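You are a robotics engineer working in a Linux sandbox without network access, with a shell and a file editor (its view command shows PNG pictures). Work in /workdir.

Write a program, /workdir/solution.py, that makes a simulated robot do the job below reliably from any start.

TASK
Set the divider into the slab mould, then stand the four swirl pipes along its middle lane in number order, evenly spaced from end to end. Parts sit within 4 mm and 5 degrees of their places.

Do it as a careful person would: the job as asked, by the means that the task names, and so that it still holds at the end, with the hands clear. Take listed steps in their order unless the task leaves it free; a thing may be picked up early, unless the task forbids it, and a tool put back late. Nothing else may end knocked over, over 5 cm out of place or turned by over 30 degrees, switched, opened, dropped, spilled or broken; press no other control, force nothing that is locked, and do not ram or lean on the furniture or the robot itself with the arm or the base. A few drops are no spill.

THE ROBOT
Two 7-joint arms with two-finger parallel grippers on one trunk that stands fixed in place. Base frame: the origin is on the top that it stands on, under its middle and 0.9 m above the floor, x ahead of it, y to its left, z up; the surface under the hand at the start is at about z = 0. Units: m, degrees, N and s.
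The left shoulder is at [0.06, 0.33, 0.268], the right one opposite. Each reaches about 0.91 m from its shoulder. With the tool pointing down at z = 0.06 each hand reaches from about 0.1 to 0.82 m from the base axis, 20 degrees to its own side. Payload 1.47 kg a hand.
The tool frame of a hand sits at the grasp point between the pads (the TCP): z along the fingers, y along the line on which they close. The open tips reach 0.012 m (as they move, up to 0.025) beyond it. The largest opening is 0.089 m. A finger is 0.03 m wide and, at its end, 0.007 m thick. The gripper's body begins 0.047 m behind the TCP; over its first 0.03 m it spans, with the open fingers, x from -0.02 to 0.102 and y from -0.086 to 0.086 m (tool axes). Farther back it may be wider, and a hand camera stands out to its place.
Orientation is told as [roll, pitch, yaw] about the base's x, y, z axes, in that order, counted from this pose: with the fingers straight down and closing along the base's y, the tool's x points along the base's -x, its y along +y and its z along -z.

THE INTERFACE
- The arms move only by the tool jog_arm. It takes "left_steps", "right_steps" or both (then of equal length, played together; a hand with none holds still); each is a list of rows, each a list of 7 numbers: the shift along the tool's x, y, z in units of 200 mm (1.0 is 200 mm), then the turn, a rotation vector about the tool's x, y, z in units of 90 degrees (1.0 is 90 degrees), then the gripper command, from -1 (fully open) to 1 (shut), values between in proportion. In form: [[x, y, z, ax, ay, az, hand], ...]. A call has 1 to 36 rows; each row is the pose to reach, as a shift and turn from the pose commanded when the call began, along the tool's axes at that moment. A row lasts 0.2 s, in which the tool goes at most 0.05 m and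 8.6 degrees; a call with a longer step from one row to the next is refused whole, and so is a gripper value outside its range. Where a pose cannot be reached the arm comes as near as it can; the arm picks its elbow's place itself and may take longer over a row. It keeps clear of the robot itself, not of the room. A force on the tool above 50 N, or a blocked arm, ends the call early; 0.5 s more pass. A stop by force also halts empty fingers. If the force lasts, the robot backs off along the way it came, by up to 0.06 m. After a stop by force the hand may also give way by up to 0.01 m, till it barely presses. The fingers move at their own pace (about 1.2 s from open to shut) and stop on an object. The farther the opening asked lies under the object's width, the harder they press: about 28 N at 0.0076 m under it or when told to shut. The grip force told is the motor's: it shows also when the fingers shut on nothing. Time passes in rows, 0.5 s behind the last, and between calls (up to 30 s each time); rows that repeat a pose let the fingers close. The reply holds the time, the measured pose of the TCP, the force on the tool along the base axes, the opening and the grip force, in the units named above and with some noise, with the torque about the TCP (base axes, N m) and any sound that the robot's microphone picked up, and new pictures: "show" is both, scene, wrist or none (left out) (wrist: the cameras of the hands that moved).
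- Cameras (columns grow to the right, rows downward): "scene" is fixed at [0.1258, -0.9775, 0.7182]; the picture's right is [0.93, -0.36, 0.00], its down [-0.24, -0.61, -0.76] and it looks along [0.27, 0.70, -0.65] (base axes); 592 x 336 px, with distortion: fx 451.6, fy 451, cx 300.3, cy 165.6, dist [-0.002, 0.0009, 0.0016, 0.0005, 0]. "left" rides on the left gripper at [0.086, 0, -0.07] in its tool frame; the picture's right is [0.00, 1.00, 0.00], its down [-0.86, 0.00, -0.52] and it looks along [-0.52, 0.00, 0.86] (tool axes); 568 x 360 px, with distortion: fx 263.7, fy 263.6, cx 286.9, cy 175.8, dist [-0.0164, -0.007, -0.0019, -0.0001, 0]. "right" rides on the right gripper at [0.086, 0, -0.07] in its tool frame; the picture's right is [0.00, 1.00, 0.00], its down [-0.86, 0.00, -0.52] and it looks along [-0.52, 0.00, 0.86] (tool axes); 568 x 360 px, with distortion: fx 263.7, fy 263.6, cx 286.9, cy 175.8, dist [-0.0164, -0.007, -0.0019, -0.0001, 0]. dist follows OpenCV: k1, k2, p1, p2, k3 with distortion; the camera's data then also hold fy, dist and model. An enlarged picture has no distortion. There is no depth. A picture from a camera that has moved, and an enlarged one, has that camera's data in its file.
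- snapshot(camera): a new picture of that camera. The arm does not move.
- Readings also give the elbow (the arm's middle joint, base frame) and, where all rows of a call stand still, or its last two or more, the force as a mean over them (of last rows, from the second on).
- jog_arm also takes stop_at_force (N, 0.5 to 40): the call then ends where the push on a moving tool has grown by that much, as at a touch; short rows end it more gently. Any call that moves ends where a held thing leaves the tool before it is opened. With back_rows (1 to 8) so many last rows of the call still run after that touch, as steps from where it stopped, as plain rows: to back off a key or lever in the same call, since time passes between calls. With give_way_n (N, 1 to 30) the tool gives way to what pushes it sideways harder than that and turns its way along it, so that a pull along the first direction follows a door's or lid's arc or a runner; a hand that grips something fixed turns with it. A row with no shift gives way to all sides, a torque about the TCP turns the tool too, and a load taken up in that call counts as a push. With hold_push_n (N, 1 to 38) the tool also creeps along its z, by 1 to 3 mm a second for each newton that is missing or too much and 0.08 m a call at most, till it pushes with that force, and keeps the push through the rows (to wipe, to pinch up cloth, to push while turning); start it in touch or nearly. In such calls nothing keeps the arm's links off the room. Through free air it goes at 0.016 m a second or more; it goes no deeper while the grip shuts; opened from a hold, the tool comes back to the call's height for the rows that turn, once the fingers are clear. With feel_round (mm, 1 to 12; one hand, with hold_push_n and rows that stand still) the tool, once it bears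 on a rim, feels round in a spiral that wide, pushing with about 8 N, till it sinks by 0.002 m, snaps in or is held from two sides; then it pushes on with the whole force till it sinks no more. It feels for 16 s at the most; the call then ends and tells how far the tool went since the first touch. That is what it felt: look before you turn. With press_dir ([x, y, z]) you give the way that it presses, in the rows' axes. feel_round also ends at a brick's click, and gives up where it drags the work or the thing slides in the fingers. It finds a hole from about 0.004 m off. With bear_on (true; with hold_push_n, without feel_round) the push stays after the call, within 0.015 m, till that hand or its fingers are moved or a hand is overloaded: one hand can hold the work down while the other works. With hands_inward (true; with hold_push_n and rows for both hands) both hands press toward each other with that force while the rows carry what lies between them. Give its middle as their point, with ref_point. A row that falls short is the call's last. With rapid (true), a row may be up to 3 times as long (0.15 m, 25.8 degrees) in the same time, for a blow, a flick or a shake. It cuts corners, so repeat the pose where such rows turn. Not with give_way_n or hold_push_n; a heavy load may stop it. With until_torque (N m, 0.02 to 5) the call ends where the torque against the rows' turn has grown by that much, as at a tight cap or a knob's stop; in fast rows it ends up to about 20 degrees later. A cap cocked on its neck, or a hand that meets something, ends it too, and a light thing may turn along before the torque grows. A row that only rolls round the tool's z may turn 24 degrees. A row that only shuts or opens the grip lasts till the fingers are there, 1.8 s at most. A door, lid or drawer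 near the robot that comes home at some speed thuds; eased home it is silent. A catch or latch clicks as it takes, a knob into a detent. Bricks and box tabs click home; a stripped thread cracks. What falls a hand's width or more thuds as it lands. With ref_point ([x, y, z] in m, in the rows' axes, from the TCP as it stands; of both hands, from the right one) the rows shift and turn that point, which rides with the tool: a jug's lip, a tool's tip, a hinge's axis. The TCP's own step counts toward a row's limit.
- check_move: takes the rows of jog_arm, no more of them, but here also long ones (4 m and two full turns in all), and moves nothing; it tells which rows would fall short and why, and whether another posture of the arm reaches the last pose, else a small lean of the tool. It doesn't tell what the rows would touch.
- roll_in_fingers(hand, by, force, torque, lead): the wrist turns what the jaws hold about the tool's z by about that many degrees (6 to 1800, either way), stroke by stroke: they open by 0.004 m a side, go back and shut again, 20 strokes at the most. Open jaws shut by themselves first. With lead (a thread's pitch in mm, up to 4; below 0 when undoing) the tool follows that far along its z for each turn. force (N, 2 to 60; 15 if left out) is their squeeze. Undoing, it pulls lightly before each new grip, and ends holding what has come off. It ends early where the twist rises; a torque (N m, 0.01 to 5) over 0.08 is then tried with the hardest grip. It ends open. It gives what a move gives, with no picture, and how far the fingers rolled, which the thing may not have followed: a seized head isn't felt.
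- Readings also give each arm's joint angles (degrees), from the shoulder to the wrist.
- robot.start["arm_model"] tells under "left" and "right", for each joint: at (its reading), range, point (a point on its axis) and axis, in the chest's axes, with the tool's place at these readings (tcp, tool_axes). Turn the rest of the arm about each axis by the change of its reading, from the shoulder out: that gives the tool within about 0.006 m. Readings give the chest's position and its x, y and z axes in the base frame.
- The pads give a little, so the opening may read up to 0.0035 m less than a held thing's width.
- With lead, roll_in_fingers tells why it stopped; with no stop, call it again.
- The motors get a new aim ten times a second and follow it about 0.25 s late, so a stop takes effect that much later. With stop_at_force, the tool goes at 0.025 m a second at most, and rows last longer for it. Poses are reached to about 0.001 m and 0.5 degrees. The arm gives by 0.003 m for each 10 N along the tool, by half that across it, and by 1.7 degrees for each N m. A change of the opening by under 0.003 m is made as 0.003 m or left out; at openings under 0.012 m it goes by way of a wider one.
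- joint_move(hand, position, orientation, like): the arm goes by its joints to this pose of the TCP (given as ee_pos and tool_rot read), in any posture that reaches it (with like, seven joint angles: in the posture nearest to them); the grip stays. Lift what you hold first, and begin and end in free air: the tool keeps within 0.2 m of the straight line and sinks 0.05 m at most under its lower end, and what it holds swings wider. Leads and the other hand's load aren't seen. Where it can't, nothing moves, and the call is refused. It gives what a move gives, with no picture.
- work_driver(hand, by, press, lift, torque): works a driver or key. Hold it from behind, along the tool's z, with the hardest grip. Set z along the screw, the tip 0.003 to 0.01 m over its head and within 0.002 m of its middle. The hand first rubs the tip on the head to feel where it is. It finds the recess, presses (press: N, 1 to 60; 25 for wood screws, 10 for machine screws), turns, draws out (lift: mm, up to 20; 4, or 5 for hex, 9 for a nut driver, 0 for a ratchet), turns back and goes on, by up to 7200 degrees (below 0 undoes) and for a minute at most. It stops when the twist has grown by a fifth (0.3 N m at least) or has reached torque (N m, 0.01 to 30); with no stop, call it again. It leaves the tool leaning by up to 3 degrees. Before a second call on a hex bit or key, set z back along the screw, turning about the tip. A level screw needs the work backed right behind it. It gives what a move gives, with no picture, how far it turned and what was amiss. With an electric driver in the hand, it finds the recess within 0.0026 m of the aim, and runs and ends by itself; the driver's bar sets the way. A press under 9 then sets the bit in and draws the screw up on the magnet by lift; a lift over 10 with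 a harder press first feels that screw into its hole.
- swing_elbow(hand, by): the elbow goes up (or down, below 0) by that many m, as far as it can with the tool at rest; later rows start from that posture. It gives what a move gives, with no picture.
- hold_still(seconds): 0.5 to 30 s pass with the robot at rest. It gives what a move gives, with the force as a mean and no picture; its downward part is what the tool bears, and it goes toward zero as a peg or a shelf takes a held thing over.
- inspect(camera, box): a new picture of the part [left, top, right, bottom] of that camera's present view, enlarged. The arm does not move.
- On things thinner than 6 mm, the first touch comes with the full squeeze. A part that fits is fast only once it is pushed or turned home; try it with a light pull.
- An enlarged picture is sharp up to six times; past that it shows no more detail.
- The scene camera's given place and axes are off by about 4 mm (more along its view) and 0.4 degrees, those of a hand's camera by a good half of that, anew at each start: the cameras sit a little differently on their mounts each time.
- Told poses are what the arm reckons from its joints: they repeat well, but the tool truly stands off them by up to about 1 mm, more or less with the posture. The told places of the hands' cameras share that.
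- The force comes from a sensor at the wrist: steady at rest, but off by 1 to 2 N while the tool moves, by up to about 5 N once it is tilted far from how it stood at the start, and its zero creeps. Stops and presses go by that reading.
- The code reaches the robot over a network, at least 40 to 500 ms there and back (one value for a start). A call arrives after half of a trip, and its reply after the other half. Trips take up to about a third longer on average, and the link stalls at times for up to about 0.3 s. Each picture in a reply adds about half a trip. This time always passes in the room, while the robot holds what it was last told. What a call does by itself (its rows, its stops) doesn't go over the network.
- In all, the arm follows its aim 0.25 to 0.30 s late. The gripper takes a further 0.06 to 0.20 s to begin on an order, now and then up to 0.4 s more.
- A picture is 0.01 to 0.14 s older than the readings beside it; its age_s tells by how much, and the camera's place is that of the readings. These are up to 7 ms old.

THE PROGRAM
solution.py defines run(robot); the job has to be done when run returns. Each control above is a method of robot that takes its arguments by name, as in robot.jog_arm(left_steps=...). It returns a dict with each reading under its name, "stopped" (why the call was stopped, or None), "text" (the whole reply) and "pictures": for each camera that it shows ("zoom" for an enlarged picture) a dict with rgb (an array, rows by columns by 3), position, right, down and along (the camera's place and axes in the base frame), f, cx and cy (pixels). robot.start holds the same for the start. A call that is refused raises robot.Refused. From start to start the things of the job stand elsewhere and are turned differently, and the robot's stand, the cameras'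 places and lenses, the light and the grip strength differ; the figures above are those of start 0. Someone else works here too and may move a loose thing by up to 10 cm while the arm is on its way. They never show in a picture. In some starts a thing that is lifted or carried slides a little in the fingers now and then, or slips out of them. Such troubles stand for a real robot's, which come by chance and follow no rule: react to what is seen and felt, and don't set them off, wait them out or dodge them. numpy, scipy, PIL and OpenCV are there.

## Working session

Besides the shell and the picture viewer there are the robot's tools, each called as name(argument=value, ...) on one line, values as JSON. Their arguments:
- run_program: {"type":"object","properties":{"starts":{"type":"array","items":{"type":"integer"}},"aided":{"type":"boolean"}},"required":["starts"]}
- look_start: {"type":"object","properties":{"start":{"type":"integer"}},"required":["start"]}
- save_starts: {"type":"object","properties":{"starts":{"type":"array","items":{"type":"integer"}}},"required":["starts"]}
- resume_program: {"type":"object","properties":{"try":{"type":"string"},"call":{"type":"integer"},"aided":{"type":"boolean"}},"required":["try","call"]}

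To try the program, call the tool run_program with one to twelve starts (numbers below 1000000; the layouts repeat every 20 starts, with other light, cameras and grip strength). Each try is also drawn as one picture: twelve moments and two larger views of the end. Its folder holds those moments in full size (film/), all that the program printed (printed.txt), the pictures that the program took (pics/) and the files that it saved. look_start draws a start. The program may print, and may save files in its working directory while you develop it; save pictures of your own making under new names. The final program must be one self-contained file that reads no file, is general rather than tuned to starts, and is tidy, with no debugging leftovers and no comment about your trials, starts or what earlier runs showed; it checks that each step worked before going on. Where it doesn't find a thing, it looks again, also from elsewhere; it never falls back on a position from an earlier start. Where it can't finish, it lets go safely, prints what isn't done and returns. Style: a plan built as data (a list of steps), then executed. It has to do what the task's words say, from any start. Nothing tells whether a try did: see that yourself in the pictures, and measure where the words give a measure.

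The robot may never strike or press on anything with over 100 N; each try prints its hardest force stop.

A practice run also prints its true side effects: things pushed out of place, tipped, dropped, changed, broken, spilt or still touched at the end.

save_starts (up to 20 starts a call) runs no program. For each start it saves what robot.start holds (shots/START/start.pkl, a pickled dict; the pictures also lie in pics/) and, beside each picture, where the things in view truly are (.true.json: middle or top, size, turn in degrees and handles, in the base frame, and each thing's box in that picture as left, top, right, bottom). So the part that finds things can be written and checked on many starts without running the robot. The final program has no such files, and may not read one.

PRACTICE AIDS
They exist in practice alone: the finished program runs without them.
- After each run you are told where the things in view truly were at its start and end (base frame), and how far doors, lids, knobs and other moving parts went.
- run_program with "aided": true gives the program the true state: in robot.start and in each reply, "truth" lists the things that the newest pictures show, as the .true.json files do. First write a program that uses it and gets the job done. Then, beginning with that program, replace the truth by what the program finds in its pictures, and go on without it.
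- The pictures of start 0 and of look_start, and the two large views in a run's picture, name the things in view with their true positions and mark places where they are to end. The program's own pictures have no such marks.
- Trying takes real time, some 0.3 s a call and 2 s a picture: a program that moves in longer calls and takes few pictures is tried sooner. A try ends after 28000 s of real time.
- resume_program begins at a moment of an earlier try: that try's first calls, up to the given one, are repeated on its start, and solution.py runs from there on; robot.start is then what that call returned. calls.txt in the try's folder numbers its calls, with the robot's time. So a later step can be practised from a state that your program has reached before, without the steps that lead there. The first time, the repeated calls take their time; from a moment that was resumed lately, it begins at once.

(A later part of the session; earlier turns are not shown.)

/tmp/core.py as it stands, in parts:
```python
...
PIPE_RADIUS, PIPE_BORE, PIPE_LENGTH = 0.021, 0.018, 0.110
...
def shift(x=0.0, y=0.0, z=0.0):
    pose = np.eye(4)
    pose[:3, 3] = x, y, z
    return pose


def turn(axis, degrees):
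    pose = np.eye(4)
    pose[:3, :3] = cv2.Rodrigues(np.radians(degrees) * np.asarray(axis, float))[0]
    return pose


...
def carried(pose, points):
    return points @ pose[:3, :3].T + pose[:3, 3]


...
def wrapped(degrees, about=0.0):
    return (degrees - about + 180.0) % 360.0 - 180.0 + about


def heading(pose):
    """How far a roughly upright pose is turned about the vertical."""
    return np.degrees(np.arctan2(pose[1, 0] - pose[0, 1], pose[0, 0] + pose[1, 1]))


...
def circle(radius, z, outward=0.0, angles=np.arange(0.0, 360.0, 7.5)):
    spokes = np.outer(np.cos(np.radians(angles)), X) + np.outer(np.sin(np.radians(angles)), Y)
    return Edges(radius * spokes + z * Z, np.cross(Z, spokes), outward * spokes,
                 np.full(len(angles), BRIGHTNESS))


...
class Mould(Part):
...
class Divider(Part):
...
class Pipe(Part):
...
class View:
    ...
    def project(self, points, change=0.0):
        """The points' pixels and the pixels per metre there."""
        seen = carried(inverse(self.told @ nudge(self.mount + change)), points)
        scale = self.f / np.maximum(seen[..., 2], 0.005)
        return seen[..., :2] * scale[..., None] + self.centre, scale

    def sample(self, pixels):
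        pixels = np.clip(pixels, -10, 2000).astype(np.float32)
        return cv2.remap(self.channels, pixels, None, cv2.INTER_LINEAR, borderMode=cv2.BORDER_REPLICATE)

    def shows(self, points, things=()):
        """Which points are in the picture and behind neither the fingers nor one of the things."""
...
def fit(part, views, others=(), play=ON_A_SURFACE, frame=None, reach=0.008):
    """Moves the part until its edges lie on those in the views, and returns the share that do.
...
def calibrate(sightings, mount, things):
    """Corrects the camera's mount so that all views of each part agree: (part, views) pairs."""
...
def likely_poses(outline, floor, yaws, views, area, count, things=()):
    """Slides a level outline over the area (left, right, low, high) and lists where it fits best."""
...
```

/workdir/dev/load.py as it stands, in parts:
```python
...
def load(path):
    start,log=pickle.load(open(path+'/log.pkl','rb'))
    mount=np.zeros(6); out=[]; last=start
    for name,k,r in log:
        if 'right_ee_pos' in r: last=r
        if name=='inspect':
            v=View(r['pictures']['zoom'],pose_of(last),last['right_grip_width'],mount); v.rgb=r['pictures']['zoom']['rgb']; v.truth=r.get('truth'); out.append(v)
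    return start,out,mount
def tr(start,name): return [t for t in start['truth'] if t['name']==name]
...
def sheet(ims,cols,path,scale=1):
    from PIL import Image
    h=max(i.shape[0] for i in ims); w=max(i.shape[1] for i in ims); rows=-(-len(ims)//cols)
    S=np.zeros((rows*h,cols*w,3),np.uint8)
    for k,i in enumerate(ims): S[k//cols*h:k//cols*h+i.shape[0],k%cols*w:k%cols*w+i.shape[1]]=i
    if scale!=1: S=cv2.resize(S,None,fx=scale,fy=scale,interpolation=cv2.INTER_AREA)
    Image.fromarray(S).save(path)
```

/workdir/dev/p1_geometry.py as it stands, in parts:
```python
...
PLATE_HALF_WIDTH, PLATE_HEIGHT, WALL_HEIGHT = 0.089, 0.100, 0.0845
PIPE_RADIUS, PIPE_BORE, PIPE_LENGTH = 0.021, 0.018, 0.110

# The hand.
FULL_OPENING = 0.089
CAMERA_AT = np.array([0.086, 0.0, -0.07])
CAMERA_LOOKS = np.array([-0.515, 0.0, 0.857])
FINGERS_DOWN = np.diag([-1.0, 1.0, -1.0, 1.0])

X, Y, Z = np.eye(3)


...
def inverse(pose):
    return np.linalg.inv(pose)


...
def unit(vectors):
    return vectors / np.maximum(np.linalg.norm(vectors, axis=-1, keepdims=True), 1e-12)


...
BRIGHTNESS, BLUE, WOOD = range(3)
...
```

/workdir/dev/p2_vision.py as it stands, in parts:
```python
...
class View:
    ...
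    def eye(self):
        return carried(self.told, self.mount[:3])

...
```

View /workdir/tmp/a.png

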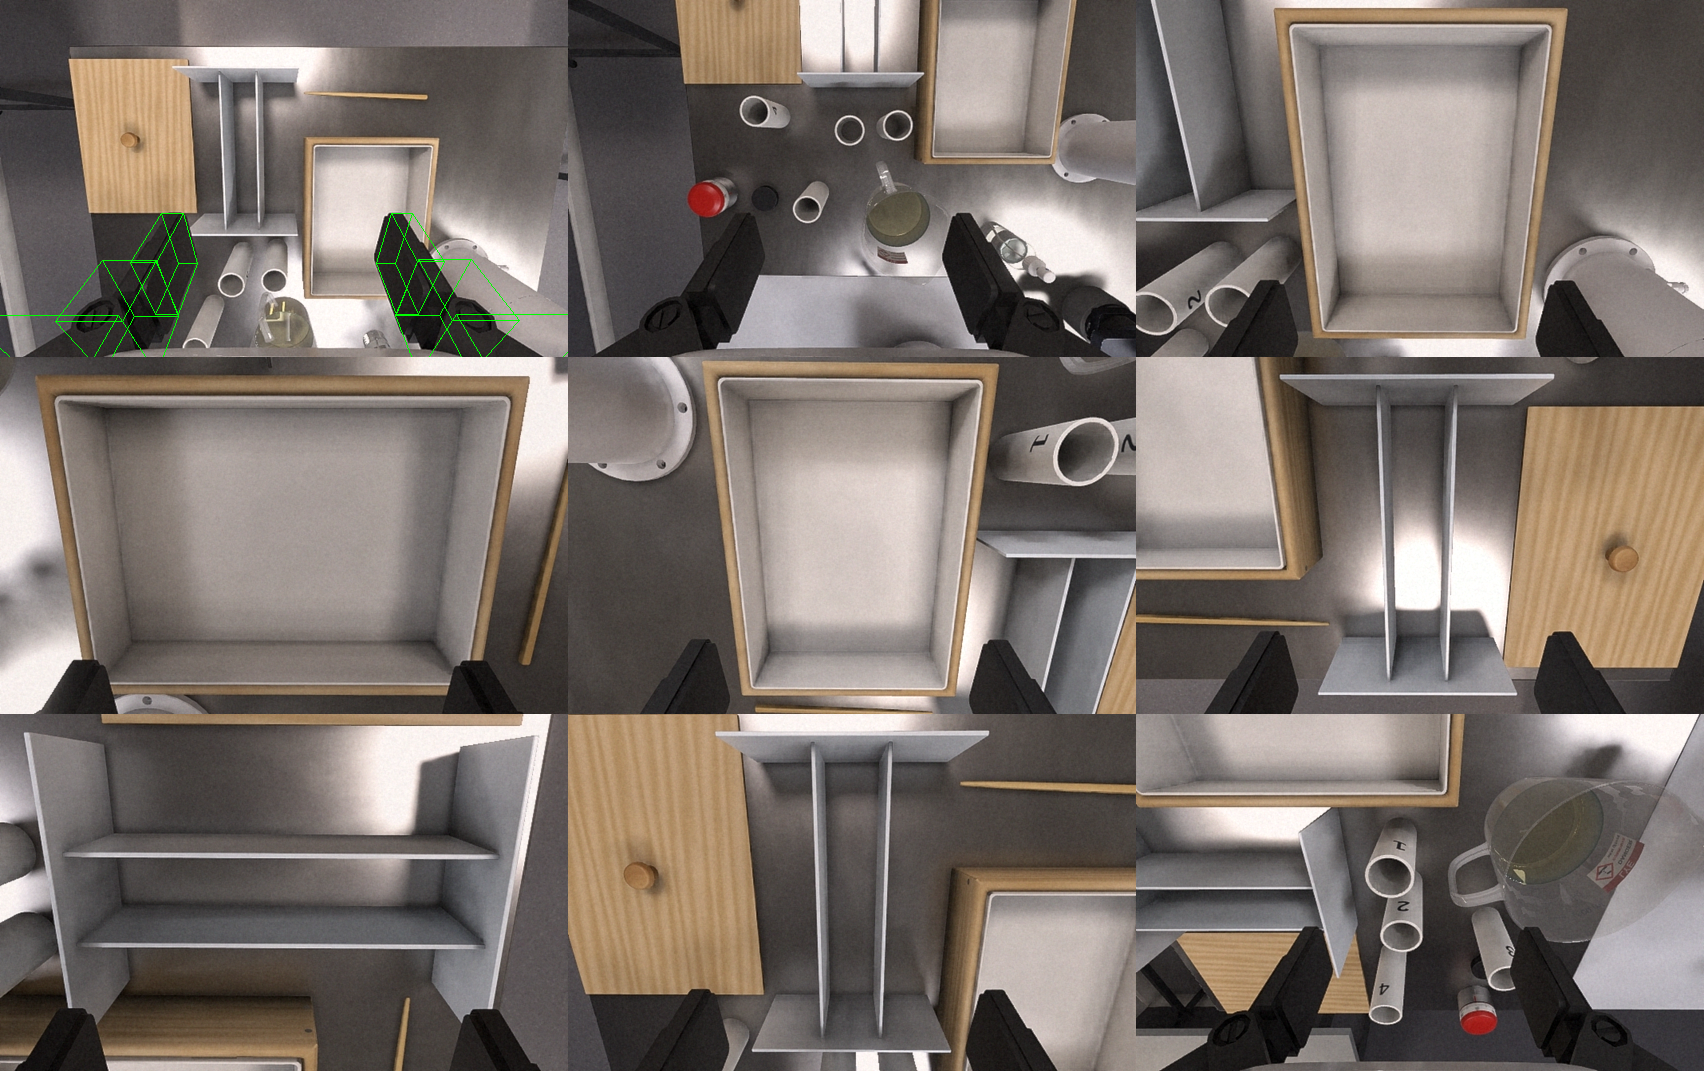

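```bash
cd /workdir; cat > dev/t2.py <<'EOF'
from load import *
import time
AREA=(0.10,0.85,-0.80,-0.05)
for st in (2,6,8,9,11,19):
    s,V,mount=load('runs/008_start%d'%st)
    M=tr(s,'slab mould')[0];D=tr(s,'mould divider')[0]; P=tr(s,'swirl pipe')
    print('== start',st)
    found={}
    for kind,T in ((Mould,M),(Divider,D)):
        t0=time.time()
        c=likely_poses(kind.outline,0.0,np.arange(0,180,4.0),V[:2],AREA,4)
        t1=time.time()
        res=[]
        for pose in c:
            p=kind(pose.copy()); sup=fit(p,V[:2]); res.append((sup,p))
        print(kind.__name__,'%.1fs %.1fs'%(t1-t0,time.time()-t1),[(round(s_,2),np.round((p.pose[:2,3]-T['centre'][:2])*1000,1).tolist(),round(wrapped(2*(heading(p.pose)-T['yaw']))/2,1)) for s_,p in res])
        found[kind]=max(res,key=lambda r:r[0])[1]
    things=list(found.values())
    t0=time.time()
    c=likely_poses(Pipe.outline,0.0,[0.0],V[:2],AREA,10,things)
    res=[]
    for pose in c:
        p=Pipe(pose.copy()); sup=fit(p,V[:2],things,reach=0.005)
        d=min((p.pose[:2,3]-t['centre'][:2] for t in P),key=np.linalg.norm)
        res.append((round(sup,2),np.round(d*1000,1).tolist()))
    print('pipes %.1fs'%(time.time()-t0),res)
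    calibrate([(found[Mould],V[:5]),(found[Divider],V[:2]+V[5:8])],mount,things)
    print('mount',np.round(mount[:3]*1000,2),np.round(np.degrees(mount[3:]),2))
    for kind,T in ((Mould,M),(Divider,D)):
        p=found[kind]; print(' ',kind.__name__,np.round((p.pose[:3,3]-[*T['centre'][:2],0])*1000,2),round(wrapped(2*(heading(p.pose)-T['yaw']))/2,2),end='')
        for v in (V[2:5] if kind is Mould else V[5:8]):
            q=kind(p.pose.copy()); sup=fit(q,[v],[t for t in things if t is not p],reach=0.004); print('  | %.2f'%sup,np.round((q.pose[:2,3]-T['centre'][:2])*1000,2),end='')
        print()
EOF
python3 dev/t2.py | sed 's/np.float64//g'
```

```text
== start 2
Mould 1.4s 0.2s [((0.4), [2.3, -1.4], (-0.3)), ((0.24), [-34.5, 30.6], (88.9)), ((0.21), [39.6, 34.3], (89.7)), ((0.24), [2.8, 30.3], (-0.2))]
Divider 1.2s 0.2s [((0.65), [-0.7, -0.4], (-0.3)), ((0.47), [-0.6, 16.5], (-0.3)), ((0.49), [-0.9, -24.8], (-0.4)), ((0.44), [-54.4, -0.1], (-0.3))]
pipes 0.6s [((0.62), [0.6, -2.9]), ((0.64), [1.3, -1.8]), ((0.74), [0.6, -4.1]), ((0.8), [-1.4, -2.2]), ((0.43), [59.3, -21.6]), ((0.4), [26.3, -103.1]), ((0.45), [-14.6, -103.3]), ((0.38), [-0.7, -41.6]), ((0.35), [2.0, 41.3]), ((0.39), [-12.8, -40.9])]
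mount [ 1.4   0.25 -5.15] [-0.17 -0.1  -0.16]
  Mould [-0.52 -0.85 -0.65] -0.19  | 0.83 [-0.37 -0.97]  | 0.81 [-0.53 -0.77]  | 0.78 [-0.61 -0.74]
  Divider [-0.48 -1.18 -0.06] -0.06  | 0.91 [-0.41 -1.3 ]  | 0.95 [-0.45 -1.12]  | 0.89 [-0.52 -1.36]
== start 6
Mould 1.3s 0.2s [((0.37), [-0.7, -2.1], (-0.1)), ((0.23), [35.5, 32.9], (89.7)), ((0.22), [-36.7, 33.3], (-89.9)), ((0.21), [-28.8, 33.1], (89.6))]
Divider 1.3s 0.2s [((0.55), [-0.6, 1.8], (0.1)), ((0.22), [90.3, 116.6], (-87.8)), ((0.4), [34.5, 1.8], (0.1)), ((0.22), [92.0, 66.0], (-89.1))]
pipes 0.5s [((0.51), [-0.4, 2.2]), ((0.6), [-2.2, 1.1]), ((0.54), [-0.5, 0.1]), ((0.45), [-4.4, 1.5]), ((0.35), [-40.7, 2.5]), ((0.4), [43.2, 122.6]), ((0.45), [42.6, -111.6]), ((0.4), [37.4, -80.7]), ((0.39), [36.2, 32.1]), ((0.33), [-31.0, -13.6])]
mount [-0.28 -1.84 -2.64] [-0.17 -0.14  0.33]
  Mould [-0.63 -0.75 -0.25] -0.26  | 0.63 [-0.5  -0.28]  | 0.74 [-0.72 -0.9 ]  | 0.64 [-0.78 -0.84]
  Divider [-0.95  0.03  0.07] -0.18  | 0.79 [-0.74  0.01]  | 0.88 [-1.08  0.42]  | 0.80 [-1.07 -0.07]
== start 8
Mould 1.3s 0.2s [((0.4), [0.3, -1.8], (-0.4)), ((0.18), [-35.8, 34.0], (89.8)), ((0.26), [0.6, 35.7], (-0.2)), ((0.22), [0.9, -76.9], (0.0))]
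Divider 1.2s 0.2s [((0.5), [1.0, 1.0], (0.1)), ((0.36), [0.9, -23.0], (-0.1)), ((0.39), [-54.0, 0.9], (-0.5)), ((0.29), [1.0, 67.4], (-0.3))]
pipes 0.5s [((0.48), [-0.5, 1.2]), ((0.58), [0.2, 1.8]), ((0.58), [0.3, -0.5]), ((0.5), [1.0, 0.7]), ((0.37), [64.3, 29.8]), ((0.35), [-37.3, 1.9]), ((0.36), [27.8, -63.6]), ((0.32), [25.7, 34.7]), ((0.41), [-20.8, 32.5]), ((0.35), [42.1, 103.1])]
mount [ 0.66 -0.6  -1.4 ] [-0.16 -0.21  0.3 ]
  Mould [ 0.71  0.63 -0.4 ] -0.17  | 0.59 [0.83 0.53]  | 0.65 [0.73 0.46]  | 0.59 [0.51 0.74]
  Divider [ 0.51  0.47 -0.03] -0.05  | 0.85 [0.5  0.55]  | 0.95 [0.43 0.33]  | 0.80 [0.53 0.37]
== start 9
Mould 1.3s 0.2s [((0.54), [-1.8, 2.1], (-0.2)), ((0.29), [-37.9, 37.9], (89.8)), ((0.28), [-1.4, 68.3], (-0.3)), ((0.34), [34.9, 36.8], (89.3))]
Divider 1.2s 0.1s [((0.77), [-2.0, 2.3], (-0.0)), ((0.53), [-2.0, -22.0], (-0.0)), ((0.51), [-56.0, 2.3], (-0.1)), ((0.52), [-2.0, 19.0], (-0.0))]
pipes 0.5s [((0.83), [-1.9, 2.4]), ((0.84), [-1.5, 2.6]), ((0.77), [-1.4, 2.7]), ((0.81), [-1.3, 1.9]), ((0.45), [55.6, 76.1]), ((0.43), [27.1, -66.0]), ((0.4), [-39.3, 1.4]), ((0.45), [-14.6, -71.7]), ((0.35), [53.8, 106.1]), ((0.4), [11.0, -269.0])]
mount [-2.51 -1.54 -0.47] [-0.    0.03  0.07]
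  Mould [ 0.33  0.82 -0.49] -0.16  | 0.85 [0.4  0.57]  | 0.90 [0.42 0.83]  | 0.82 [0.22 0.83]
  Divider [-0.04  0.48 -0.03] -0.07  | 0.93 [-0.02  0.44]  | 0.95 [-0.01  0.44]  | 0.91 [-0.2   0.26]
== start 11
Mould 1.3s 0.2s [((0.52), [-2.9, -1.0], (0.6)), ((0.24), [32.6, 34.9], (-89.6)), ((0.25), [-30.2, 33.7], (89.5)), ((0.3), [-38.6, 34.4], (-89.2))]
Divider 1.2s 0.1s [((0.68), [-1.6, -0.8], (0.1)), ((0.41), [35.0, -0.5], (0.5)), ((0.49), [52.6, -0.6], (0.2)), ((0.42), [-18.9, -0.9], (0.2))]
pipes 0.5s [((0.67), [-2.9, -1.5]), ((0.73), [-2.5, -1.6]), ((0.77), [-1.8, -0.6]), ((0.62), [-4.0, -0.4]), ((0.53), [33.3, -42.2]), ((0.38), [132.1, -44.6]), ((0.38), [-31.7, -22.5]), ((0.29), [1.4, -43.7]), ((0.45), [46.5, -71.1]), ((0.32), [-54.2, -4.3])]
mount [ 0.53 -0.55  0.33] [-0.21 -0.34  0.26]
  Mould [-0.9   0.2  -0.06] -0.08  | 0.78 [-0.74  0.38]  | 0.77 [-0.91  0.12]  | 0.79 [-0.9   0.09]
  Divider [-0.9  -0.03  0.35] -0.08  | 0.92 [-0.84  0.16]  | 0.91 [-1.01  0.04]  | 0.88 [-0.9 -0.4]
== start 19
Mould 1.4s 0.2s [((0.48), [0.7, 0.0], (-0.3)), ((0.25), [-35.0, 35.9], (89.5)), ((0.32), [1.0, 33.3], (-0.4)), ((0.28), [-0.1, -73.4], (-0.6))]
Divider 1.3s 0.1s [((0.83), [0.5, -0.6], (-0.2)), ((0.53), [0.5, 16.5], (-0.2)), ((0.55), [0.5, -24.4], (-0.1)), ((0.51), [-53.8, -0.5], (-0.1))]
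pipes 0.5s [((0.84), [1.5, -0.4]), ((0.92), [1.1, -0.5]), ((0.81), [1.0, -0.2]), ((0.82), [1.2, -1.0]), ((0.41), [37.8, 14.8]), ((0.36), [-5.1, -66.4]), ((0.39), [-3.6, -40.1]), ((0.38), [128.2, 18.7]), ((0.54), [-33.1, -89.1]), ((0.43), [-48.1, -67.6])]
mount [ 0.86 -0.65 -0.26] [-0.15 -0.07 -0.04]
  Mould [ 0.42  0.18 -0.34] -0.19  | 0.81 [ 0.29 -0.4 ]  | 0.87 [0.53 0.22]  | 0.80 [0.55 0.17]
  Divider [ 0.2  -0.22  0.04] -0.12  | 0.87 [ 0.22 -0.36]  | 0.94 [ 0.19 -0.05]  | 0.90 [ 0.17 -0.25]
```

```bash
cd /workdir; cat > dev/t3.py <<'EOF'
from load import *
ims=[]; data={}
for st in (2,6,8,9,11,19):
    s,V,mount=load('runs/008_start%d'%st)
    M=tr(s,'slab mould')[0];D=tr(s,'mould divider')[0]; P=tr(s,'swirl pipe')
    m=Mould(shift(*M['centre'][:2])@turn(Z,M['yaw'])); d=Divider(shift(*D['centre'][:2])@turn(Z,D['yaw']))
    pipes=[Pipe(shift(*p['centre'][:2])) for p in P]; things=[m,d]+pipes
    calibrate([(m,V[:5]),(d,V[:2]+V[5:8])],mount,things)
    for k,p in enumerate(pipes):
        vs=[V[8+5*j+1+k] for j in range(4)]
        oth=[t for t in things if t is not p]
        out=[]
        for v in vs:
            q=Pipe(p.pose.copy()); sup=fit(q,[v],oth,reach=0.004); out.append('%.2f (%.1f %.1f)'%(sup,*((q.pose[:2,3]-P[k]['centre'][:2])*1000)))
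        fit(p,vs,oth,reach=0.004)
        # radial profile of the top
        prof=[]
        rs=np.arange(0.014,0.025,0.0001)
        for v in vs:
            pts=np.array([carried(p.pose,circle(r,PIPE_LENGTH).points) for r in rs])
            b=v.sample(v.project(pts)[0])[...,0]; prof.append(np.abs(np.gradient(b,axis=0)).mean(1))
        prof=np.mean(prof,0)
        print(st,k,out,'bore %.1f outer %.1f'%(1000*rs[:55][prof[:55].argmax()],1000*rs[55:][prof[55:].argmax()]))
        v=vs[0]; q=Pipe(p.pose.copy()); fit(q,[v],oth,reach=0.004)
        az=np.radians(P[k]['yaw']-90)+np.arange(-60,61)*0.00025/PIPE_RADIUS; zs=np.arange(0.11,0.05,-0.00025)
        A,Zs=np.meshgrid(az,zs); pts=np.stack([PIPE_RADIUS*np.cos(A),PIPE_RADIUS*np.sin(A),Zs],-1)+q.pose[:3,3]
        im=cv2.remap(v.rgb,v.project(pts)[0].astype(np.float32),None,cv2.INTER_LINEAR)
        sh=v.shows(pts.reshape(-1,3),[q]+oth).reshape(A.shape); im[~sh]=im[~sh]*[1,.5,.5]
        ims.append(im); data[st,k]=(im,sh)
pickle.dump(data,open('tmp/digits.pkl','wb'))
sheet(ims,12,'tmp/a.png')
EOF
python3 dev/t3.py
```

```text
2 0 ['0.98 (-0.7 -1.0)', '0.95 (0.0 -0.8)', '0.98 (-0.7 -0.7)', '0.81 (-1.1 -2.1)'] bore 18.3 outer 21.0
2 1 ['0.96 (-1.1 -1.4)', '0.99 (-0.2 -1.0)', '0.95 (-0.7 -0.9)', '0.92 (-0.7 -1.8)'] bore 18.2 outer 21.1
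2 2 ['0.93 (-0.8 -2.1)', '0.90 (0.5 -1.4)', '0.97 (0.3 -1.1)', '0.93 (0.2 -1.1)'] bore 18.1 outer 20.9
2 3 ['0.97 (-1.3 -2.0)', '0.98 (-0.2 -1.5)', '0.92 (-0.1 -1.4)', '1.00 (-0.7 -2.1)'] bore 18.3 outer 21.1
6 0 ['0.98 (-1.4 -0.5)', '0.95 (-0.3 -0.7)', '0.96 (-1.5 0.7)', '0.75 (-1.6 -1.3)'] bore 17.9 outer 21.2
6 1 ['0.96 (-1.8 -0.9)', '0.96 (-0.8 -0.5)', '0.94 (-1.4 0.5)', '0.89 (-1.5 -0.2)'] bore 18.0 outer 20.9
6 2 ['0.81 (-1.9 -1.4)', '0.90 (-0.7 -0.8)', '0.94 (-0.9 0.1)', '0.93 (-1.6 0.1)'] bore 18.1 outer 21.1
6 3 ['0.67 (-1.4 -2.3)', '0.96 (-0.4 -1.4)', '0.93 (-0.2 -0.6)', '0.96 (-0.9 -1.6)'] bore 18.2 outer 21.4
8 0 ['0.95 (0.8 -0.1)', '0.88 (0.8 0.0)', '0.87 (1.3 0.0)', '0.87 (1.1 -0.0)'] bore 18.1 outer 21.1
8 1 ['0.94 (0.9 0.4)', '0.98 (0.7 0.3)', '0.95 (1.0 0.7)', '0.92 (1.0 0.6)'] bore 18.1 outer 21.1
8 2 ['0.76 (2.3 0.9)', '0.91 (1.3 1.1)', '0.99 (1.5 0.5)', '0.96 (1.4 0.8)'] bore 18.2 outer 21.1
8 3 ['0.60 (3.0 0.2)', '0.77 (1.4 0.9)', '0.98 (1.1 0.4)', '0.96 (1.7 -0.4)'] bore 18.0 outer 21.0
9 0 ['0.98 (0.4 1.2)', '0.98 (0.2 1.4)', '0.98 (1.2 0.9)', '0.89 (0.1 0.9)'] bore 18.1 outer 21.1
9 1 ['0.96 (0.6 0.3)', '0.99 (0.1 0.4)', '0.99 (0.6 0.1)', '0.96 (0.1 0.0)'] bore 18.2 outer 21.1
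9 2 ['0.98 (1.5 0.7)', '0.94 (1.0 0.9)', '0.96 (1.0 0.2)', '0.99 (0.8 0.0)'] bore 18.1 outer 21.1
9 3 ['0.98 (1.9 -0.1)', '0.96 (1.2 0.9)', '0.96 (0.4 -0.4)', '0.97 (1.0 -1.1)'] bore 18.0 outer 21.0
11 0 ['0.98 (-0.4 0.5)', '0.13 (-1.2 1.6)', '0.88 (-1.6 0.6)', '0.93 (-0.4 -0.0)'] bore 18.0 outer 21.0
11 1 ['0.99 (-1.0 -0.4)', '0.99 (-1.0 -0.4)', '0.96 (-1.5 -0.6)', '0.86 (-0.8 -2.0)'] bore 18.2 outer 21.0
11 2 ['0.95 (-0.1 -0.9)', '0.96 (-0.5 -0.8)', '0.98 (-0.5 -0.7)', '0.95 (0.2 -2.3)'] bore 18.2 outer 21.1
11 3 ['0.96 (-0.0 -0.4)', '0.95 (0.1 -0.4)', '0.95 (0.2 -0.2)', '0.99 (0.6 -0.5)'] bore 18.1 outer 21.2
19 0 ['0.96 (0.7 -0.1)', '0.20 (0.8 0.2)', '0.87 (0.4 0.3)', '0.96 (0.2 -0.0)'] bore 18.3 outer 20.8
19 1 ['0.98 (1.3 -0.4)', '0.97 (1.2 0.1)', '0.98 (0.7 -0.1)', '0.88 (0.7 -0.6)'] bore 18.2 outer 21.0
19 2 ['0.96 (1.4 -0.4)', '0.98 (1.4 0.0)', '0.99 (0.6 -0.2)', '0.99 (1.0 -1.2)'] bore 18.1 outer 21.1
19 3 ['0.92 (1.3 -0.1)', '0.98 (1.3 0.8)', '0.90 (0.5 0.3)', '1.00 (1.0 -0.3)'] bore 18.0 outer 21.1
```

View /workdir/tmp/a.png

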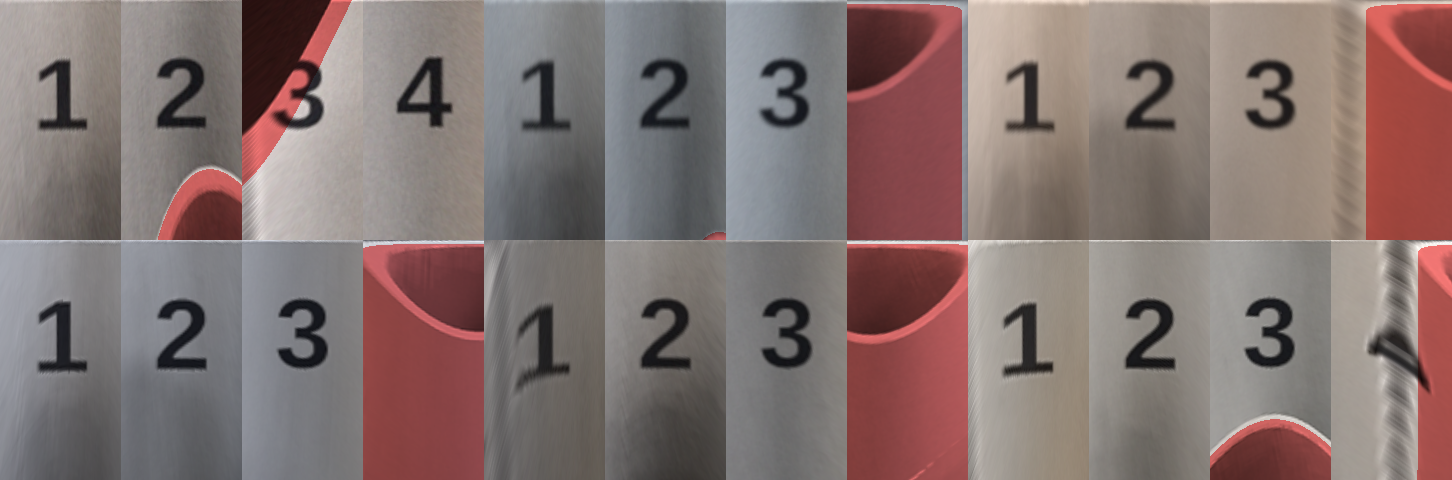

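```bash
cd /workdir; python3 - <<'EOF'
import re
p=open('dev/p1_geometry.py').read()
p=p.replace('''PIPE_RADIUS, PIPE_BORE, PIPE_LENGTH = 0.021, 0.018, 0.110
''','''PIPE_RADIUS, PIPE_BORE, PIPE_LENGTH = 0.021, 0.018, 0.110
DIGIT_BAND = (0.074, 0.099)             # the heights between which a pipe bears its number
DIGIT_STROKES = {                       # millimetres to the right of the digit's axis and below its top
    1: [(-4.5, 4.2), (0.7, 1.4), (0.7, 15.8), (-4.5, 15.8), (5.0, 15.8)],
    2: [(-4.2, 4.2), (-2.5, 1.7), (0, 1.2), (3, 2), (4.2, 4.7), (3, 7.5), (-2.5, 12), (-4.5, 15.8), (5, 15.8)],
    3: [(-4.2, 4), (-2.5, 1.7), (0, 1.2), (3, 2), (4.2, 4.5), (2.8, 7.3), (-1, 8.2), (3, 9.2), (4.6, 12),
        (3.3, 15), (0, 15.9), (-3, 15.2), (-4.6, 12.7)],
    4: [(3, 16), (3, 1.2), (1.8, 1.2), (-5.3, 12.2), (5.5, 12.2)],
}
''')
open('dev/p1_geometry.py','w').write(p)
p=open('dev/p2_vision.py').read()
p+='''

def digit_picture(strokes):
    """A digit in ink, at two cells to the millimetre."""
    paper = np.zeros((210, 160), np.float32)
    cv2.polylines(paper, [np.round(10 * np.add(strokes, (8, 2))).astype(np.int32)], False, 1.0, 30)
    return cv2.GaussianBlur(cv2.resize(paper, None, fx=0.2, fy=0.2, interpolation=cv2.INTER_AREA), (0, 0), 1.0)


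def read_number(pipe, view, things):
    """Unrolls the pipe's wall and compares it with the digits, either way up.

    A number that is plainly read is noted, and the pose is turned so that it is on the -y side.
    """
    angles = np.arange(0.0, 410.0, np.degrees(0.0005 / PIPE_RADIUS))
    wall = np.array([circle(PIPE_RADIUS, z, angles=angles).points for z in np.arange(*DIGIT_BAND, 0.0005)[::-1]])
    readings = []
    for pose in (pipe.pose, upended(pipe.pose)):
        points = carried(pose, wall)
        shown = view.shows(points.reshape(-1, 3), things).reshape(wall.shape[:2])
        shown &= faces(wall, carried(inverse(pose), view.eye), 70)
        ink = -view.sample(view.project(points)[0])[..., BRIGHTNESS]
        for number, strokes in DIGIT_STROKES.items():
            digit = digit_picture(strokes)
            seen = cv2.matchTemplate(shown.astype(np.float32), np.ones_like(digit), cv2.TM_CCORR) / digit.size
            dark = cv2.matchTemplate(ink, digit, cv2.TM_CCOEFF) / (digit.var() * digit.size)
            likeness = cv2.matchTemplate(ink, digit, cv2.TM_CCOEFF_NORMED) * (seen > 0.97) * (dark > 0.25)
            angle = angles[likeness.max(0).argmax() + digit.shape[1] // 2]
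            readings.append((likeness.max(), number, pose @ turn(Z, angle + 90)))
    (second, _, _), (best, number, pose) = sorted(readings, key=lambda reading: reading[0])[-2:]
    if best > 0.75 and best > second + 0.1:
        pipe.number, pipe.pose = number, pose
    return readings


def faces(wall, eye, within):
    """Which points of a pipe's wall are turned toward the eye, in the pipe's frame."""
    return (unit(wall[..., :2]) * unit(eye[:2] - wall[..., :2])).sum(-1) > np.cos(np.radians(within))
'''
open('dev/p2_vision.py','w').write(p)
p=open('dev/p1_geometry.py').read()
p+='''

def upended(pose):
    """The pose of a pipe that fills the same room with its ends swapped."""
    return pose @ shift(z=PIPE_LENGTH) @ turn(X, 180)
'''
open('dev/p1_geometry.py','w').write(p)
EOF
cat > dev/t4.py <<'EOF'
from load import *
import time
for st in (2,6,8,9,11,19):
    s,V,mount=load('runs/008_start%d'%st)
    M=tr(s,'slab mould')[0];D=tr(s,'mould divider')[0]; P=tr(s,'swirl pipe')
    m=Mould(shift(*M['centre'][:2])@turn(Z,M['yaw'])); d=Divider(shift(*D['centre'][:2])@turn(Z,D['yaw']))
    pipes=[Pipe(shift(*p['centre'][:2])) for p in P]; things=[m,d]+pipes
    calibrate([(m,V[:5]),(d,V[:2]+V[5:8])],mount,things)
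    for k,p in enumerate(pipes):
        vs=[V[8+5*j+1+k] for j in range(4)]+[V[8],V[1]]
        oth=[t for t in things if t is not p]
        out=[]
        for v in vs:
            q=Pipe(p.pose.copy()); sup=fit(q,[v],oth,reach=0.004); t0=time.time(); r=sorted(read_number(q,v,oth+[q]),key=lambda r:-r[0])
            out.append('%s:%.2f/%.2f'%(q.number or '-',r[0][0],r[1][0])+('(%+.0f)'%wrapped(heading(q.pose)-P[k]['yaw']) if q.number else '    '))
        print(st,k+1,*out,'%.2f'%(time.time()-t0))
EOF
python3 dev/t4.py
```

```text
2 1 1:0.92/0.61(+1) -:-0.00/-0.00     -:-0.00/0.00     -:0.00/0.00     1:0.80/0.57(+2) -:0.00/0.00     0.07
2 2 2:0.93/0.71(+0) -:0.00/0.00     -:-0.00/-0.00     -:0.00/0.00     2:0.84/0.72(+1) -:-0.00/-0.00     0.07
2 3 -:-0.00/-0.00     -:0.00/-0.00     -:0.00/0.00     -:-0.00/-0.00     -:-0.00/-0.00     -:0.00/0.00     0.07
2 4 4:0.93/0.55(+1) -:0.59/0.30     -:0.00/0.00     -:0.00/0.00     4:0.90/0.65(+2) 4:0.77/0.00(+3) 0.06
6 1 1:0.87/0.60(+0) -:-0.00/-0.00     -:0.00/0.00     -:0.00/0.00     -:0.73/0.52     -:-0.00/-0.00     0.07
6 2 2:0.92/0.70(+0) -:0.00/-0.00     -:0.00/-0.00     -:0.00/0.00     -:0.74/0.63     -:0.00/0.00     0.07
6 3 3:0.90/0.67(-0) -:-0.00/-0.00     -:0.00/0.00     -:0.00/-0.00     -:0.75/0.73     -:0.00/0.00     0.07
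6 4 -:-0.00/-0.00     -:-0.00/-0.00     4:0.84/0.56(+1) -:0.00/0.00     -:0.00/-0.00     -:0.00/0.00     0.07
8 1 1:0.89/0.61(+1) -:-0.00/-0.00     -:0.00/0.00     -:0.00/0.00     -:0.72/0.53     -:0.00/0.00     0.06
8 2 2:0.93/0.70(+1) -:0.00/0.00     -:0.00/0.00     -:0.00/0.00     2:0.78/0.00(+1) -:-0.00/-0.00     0.07
8 3 3:0.90/0.69(+2) -:0.61/0.32     -:0.00/0.00     -:-0.00/-0.00     3:0.87/0.75(-2) -:0.00/0.00     0.07
8 4 -:0.00/0.00     -:-0.00/-0.00     -:0.00/0.00     -:0.00/0.00     -:-0.00/-0.00     -:0.00/0.00     0.07
9 1 1:0.90/0.60(+0) -:-0.00/-0.00     -:0.00/0.00     -:0.00/0.00     1:0.79/0.56(+1) -:0.00/0.00     0.07
9 2 2:0.95/0.70(+1) -:0.00/0.00     -:-0.00/-0.00     -:0.00/0.00     2:0.88/0.70(+2) -:-0.00/-0.00     0.07
9 3 3:0.93/0.71(+1) -:-0.00/-0.00     -:-0.00/-0.00     -:0.00/0.00     3:0.92/0.73(+1) -:0.00/0.00     0.06
9 4 -:-0.00/-0.00     -:0.00/0.00     -:0.54/0.00     -:0.00/0.00     -:-0.00/-0.00     -:0.00/0.00     0.07
11 1 -:0.00/0.00     -:0.00/-0.00     -:-0.00/-0.00     -:0.00/-0.00     -:0.00/0.00     -:-0.00/-0.00     0.07
11 2 2:0.95/0.70(+1) -:0.00/0.00     -:0.00/0.00     -:0.00/0.00     2:0.82/0.67(+2) -:0.00/0.00     0.07
11 3 3:0.94/0.73(+1) 3:0.92/0.71(-1) -:0.00/0.00     -:-0.00/-0.00     3:0.90/0.73(+2) -:-0.00/-0.00     0.07
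11 4 -:0.00/0.00     -:-0.00/-0.00     -:-0.00/-0.00     -:-0.00/-0.00     -:0.00/0.00     -:0.00/0.00     0.07
19 1 1:0.91/0.49(+0) -:0.00/0.00     -:0.00/0.00     -:0.00/0.00     1:0.77/0.00(+0) -:0.00/0.00     0.05
19 2 2:0.96/0.71(+1) -:-0.00/-0.00     -:-0.00/-0.00     -:0.00/0.00     2:0.87/0.71(+2) -:0.00/0.00     0.07
19 3 3:0.92/0.70(+1) -:0.00/0.00     -:0.00/0.00     -:-0.00/0.00     3:0.90/0.73(+2) -:-0.00/-0.00     0.07
19 4 -:0.00/0.00     -:-0.00/-0.00     -:0.00/-0.00     -:0.00/0.00     -:-0.00/-0.00     -:0.00/0.00     0.07
```

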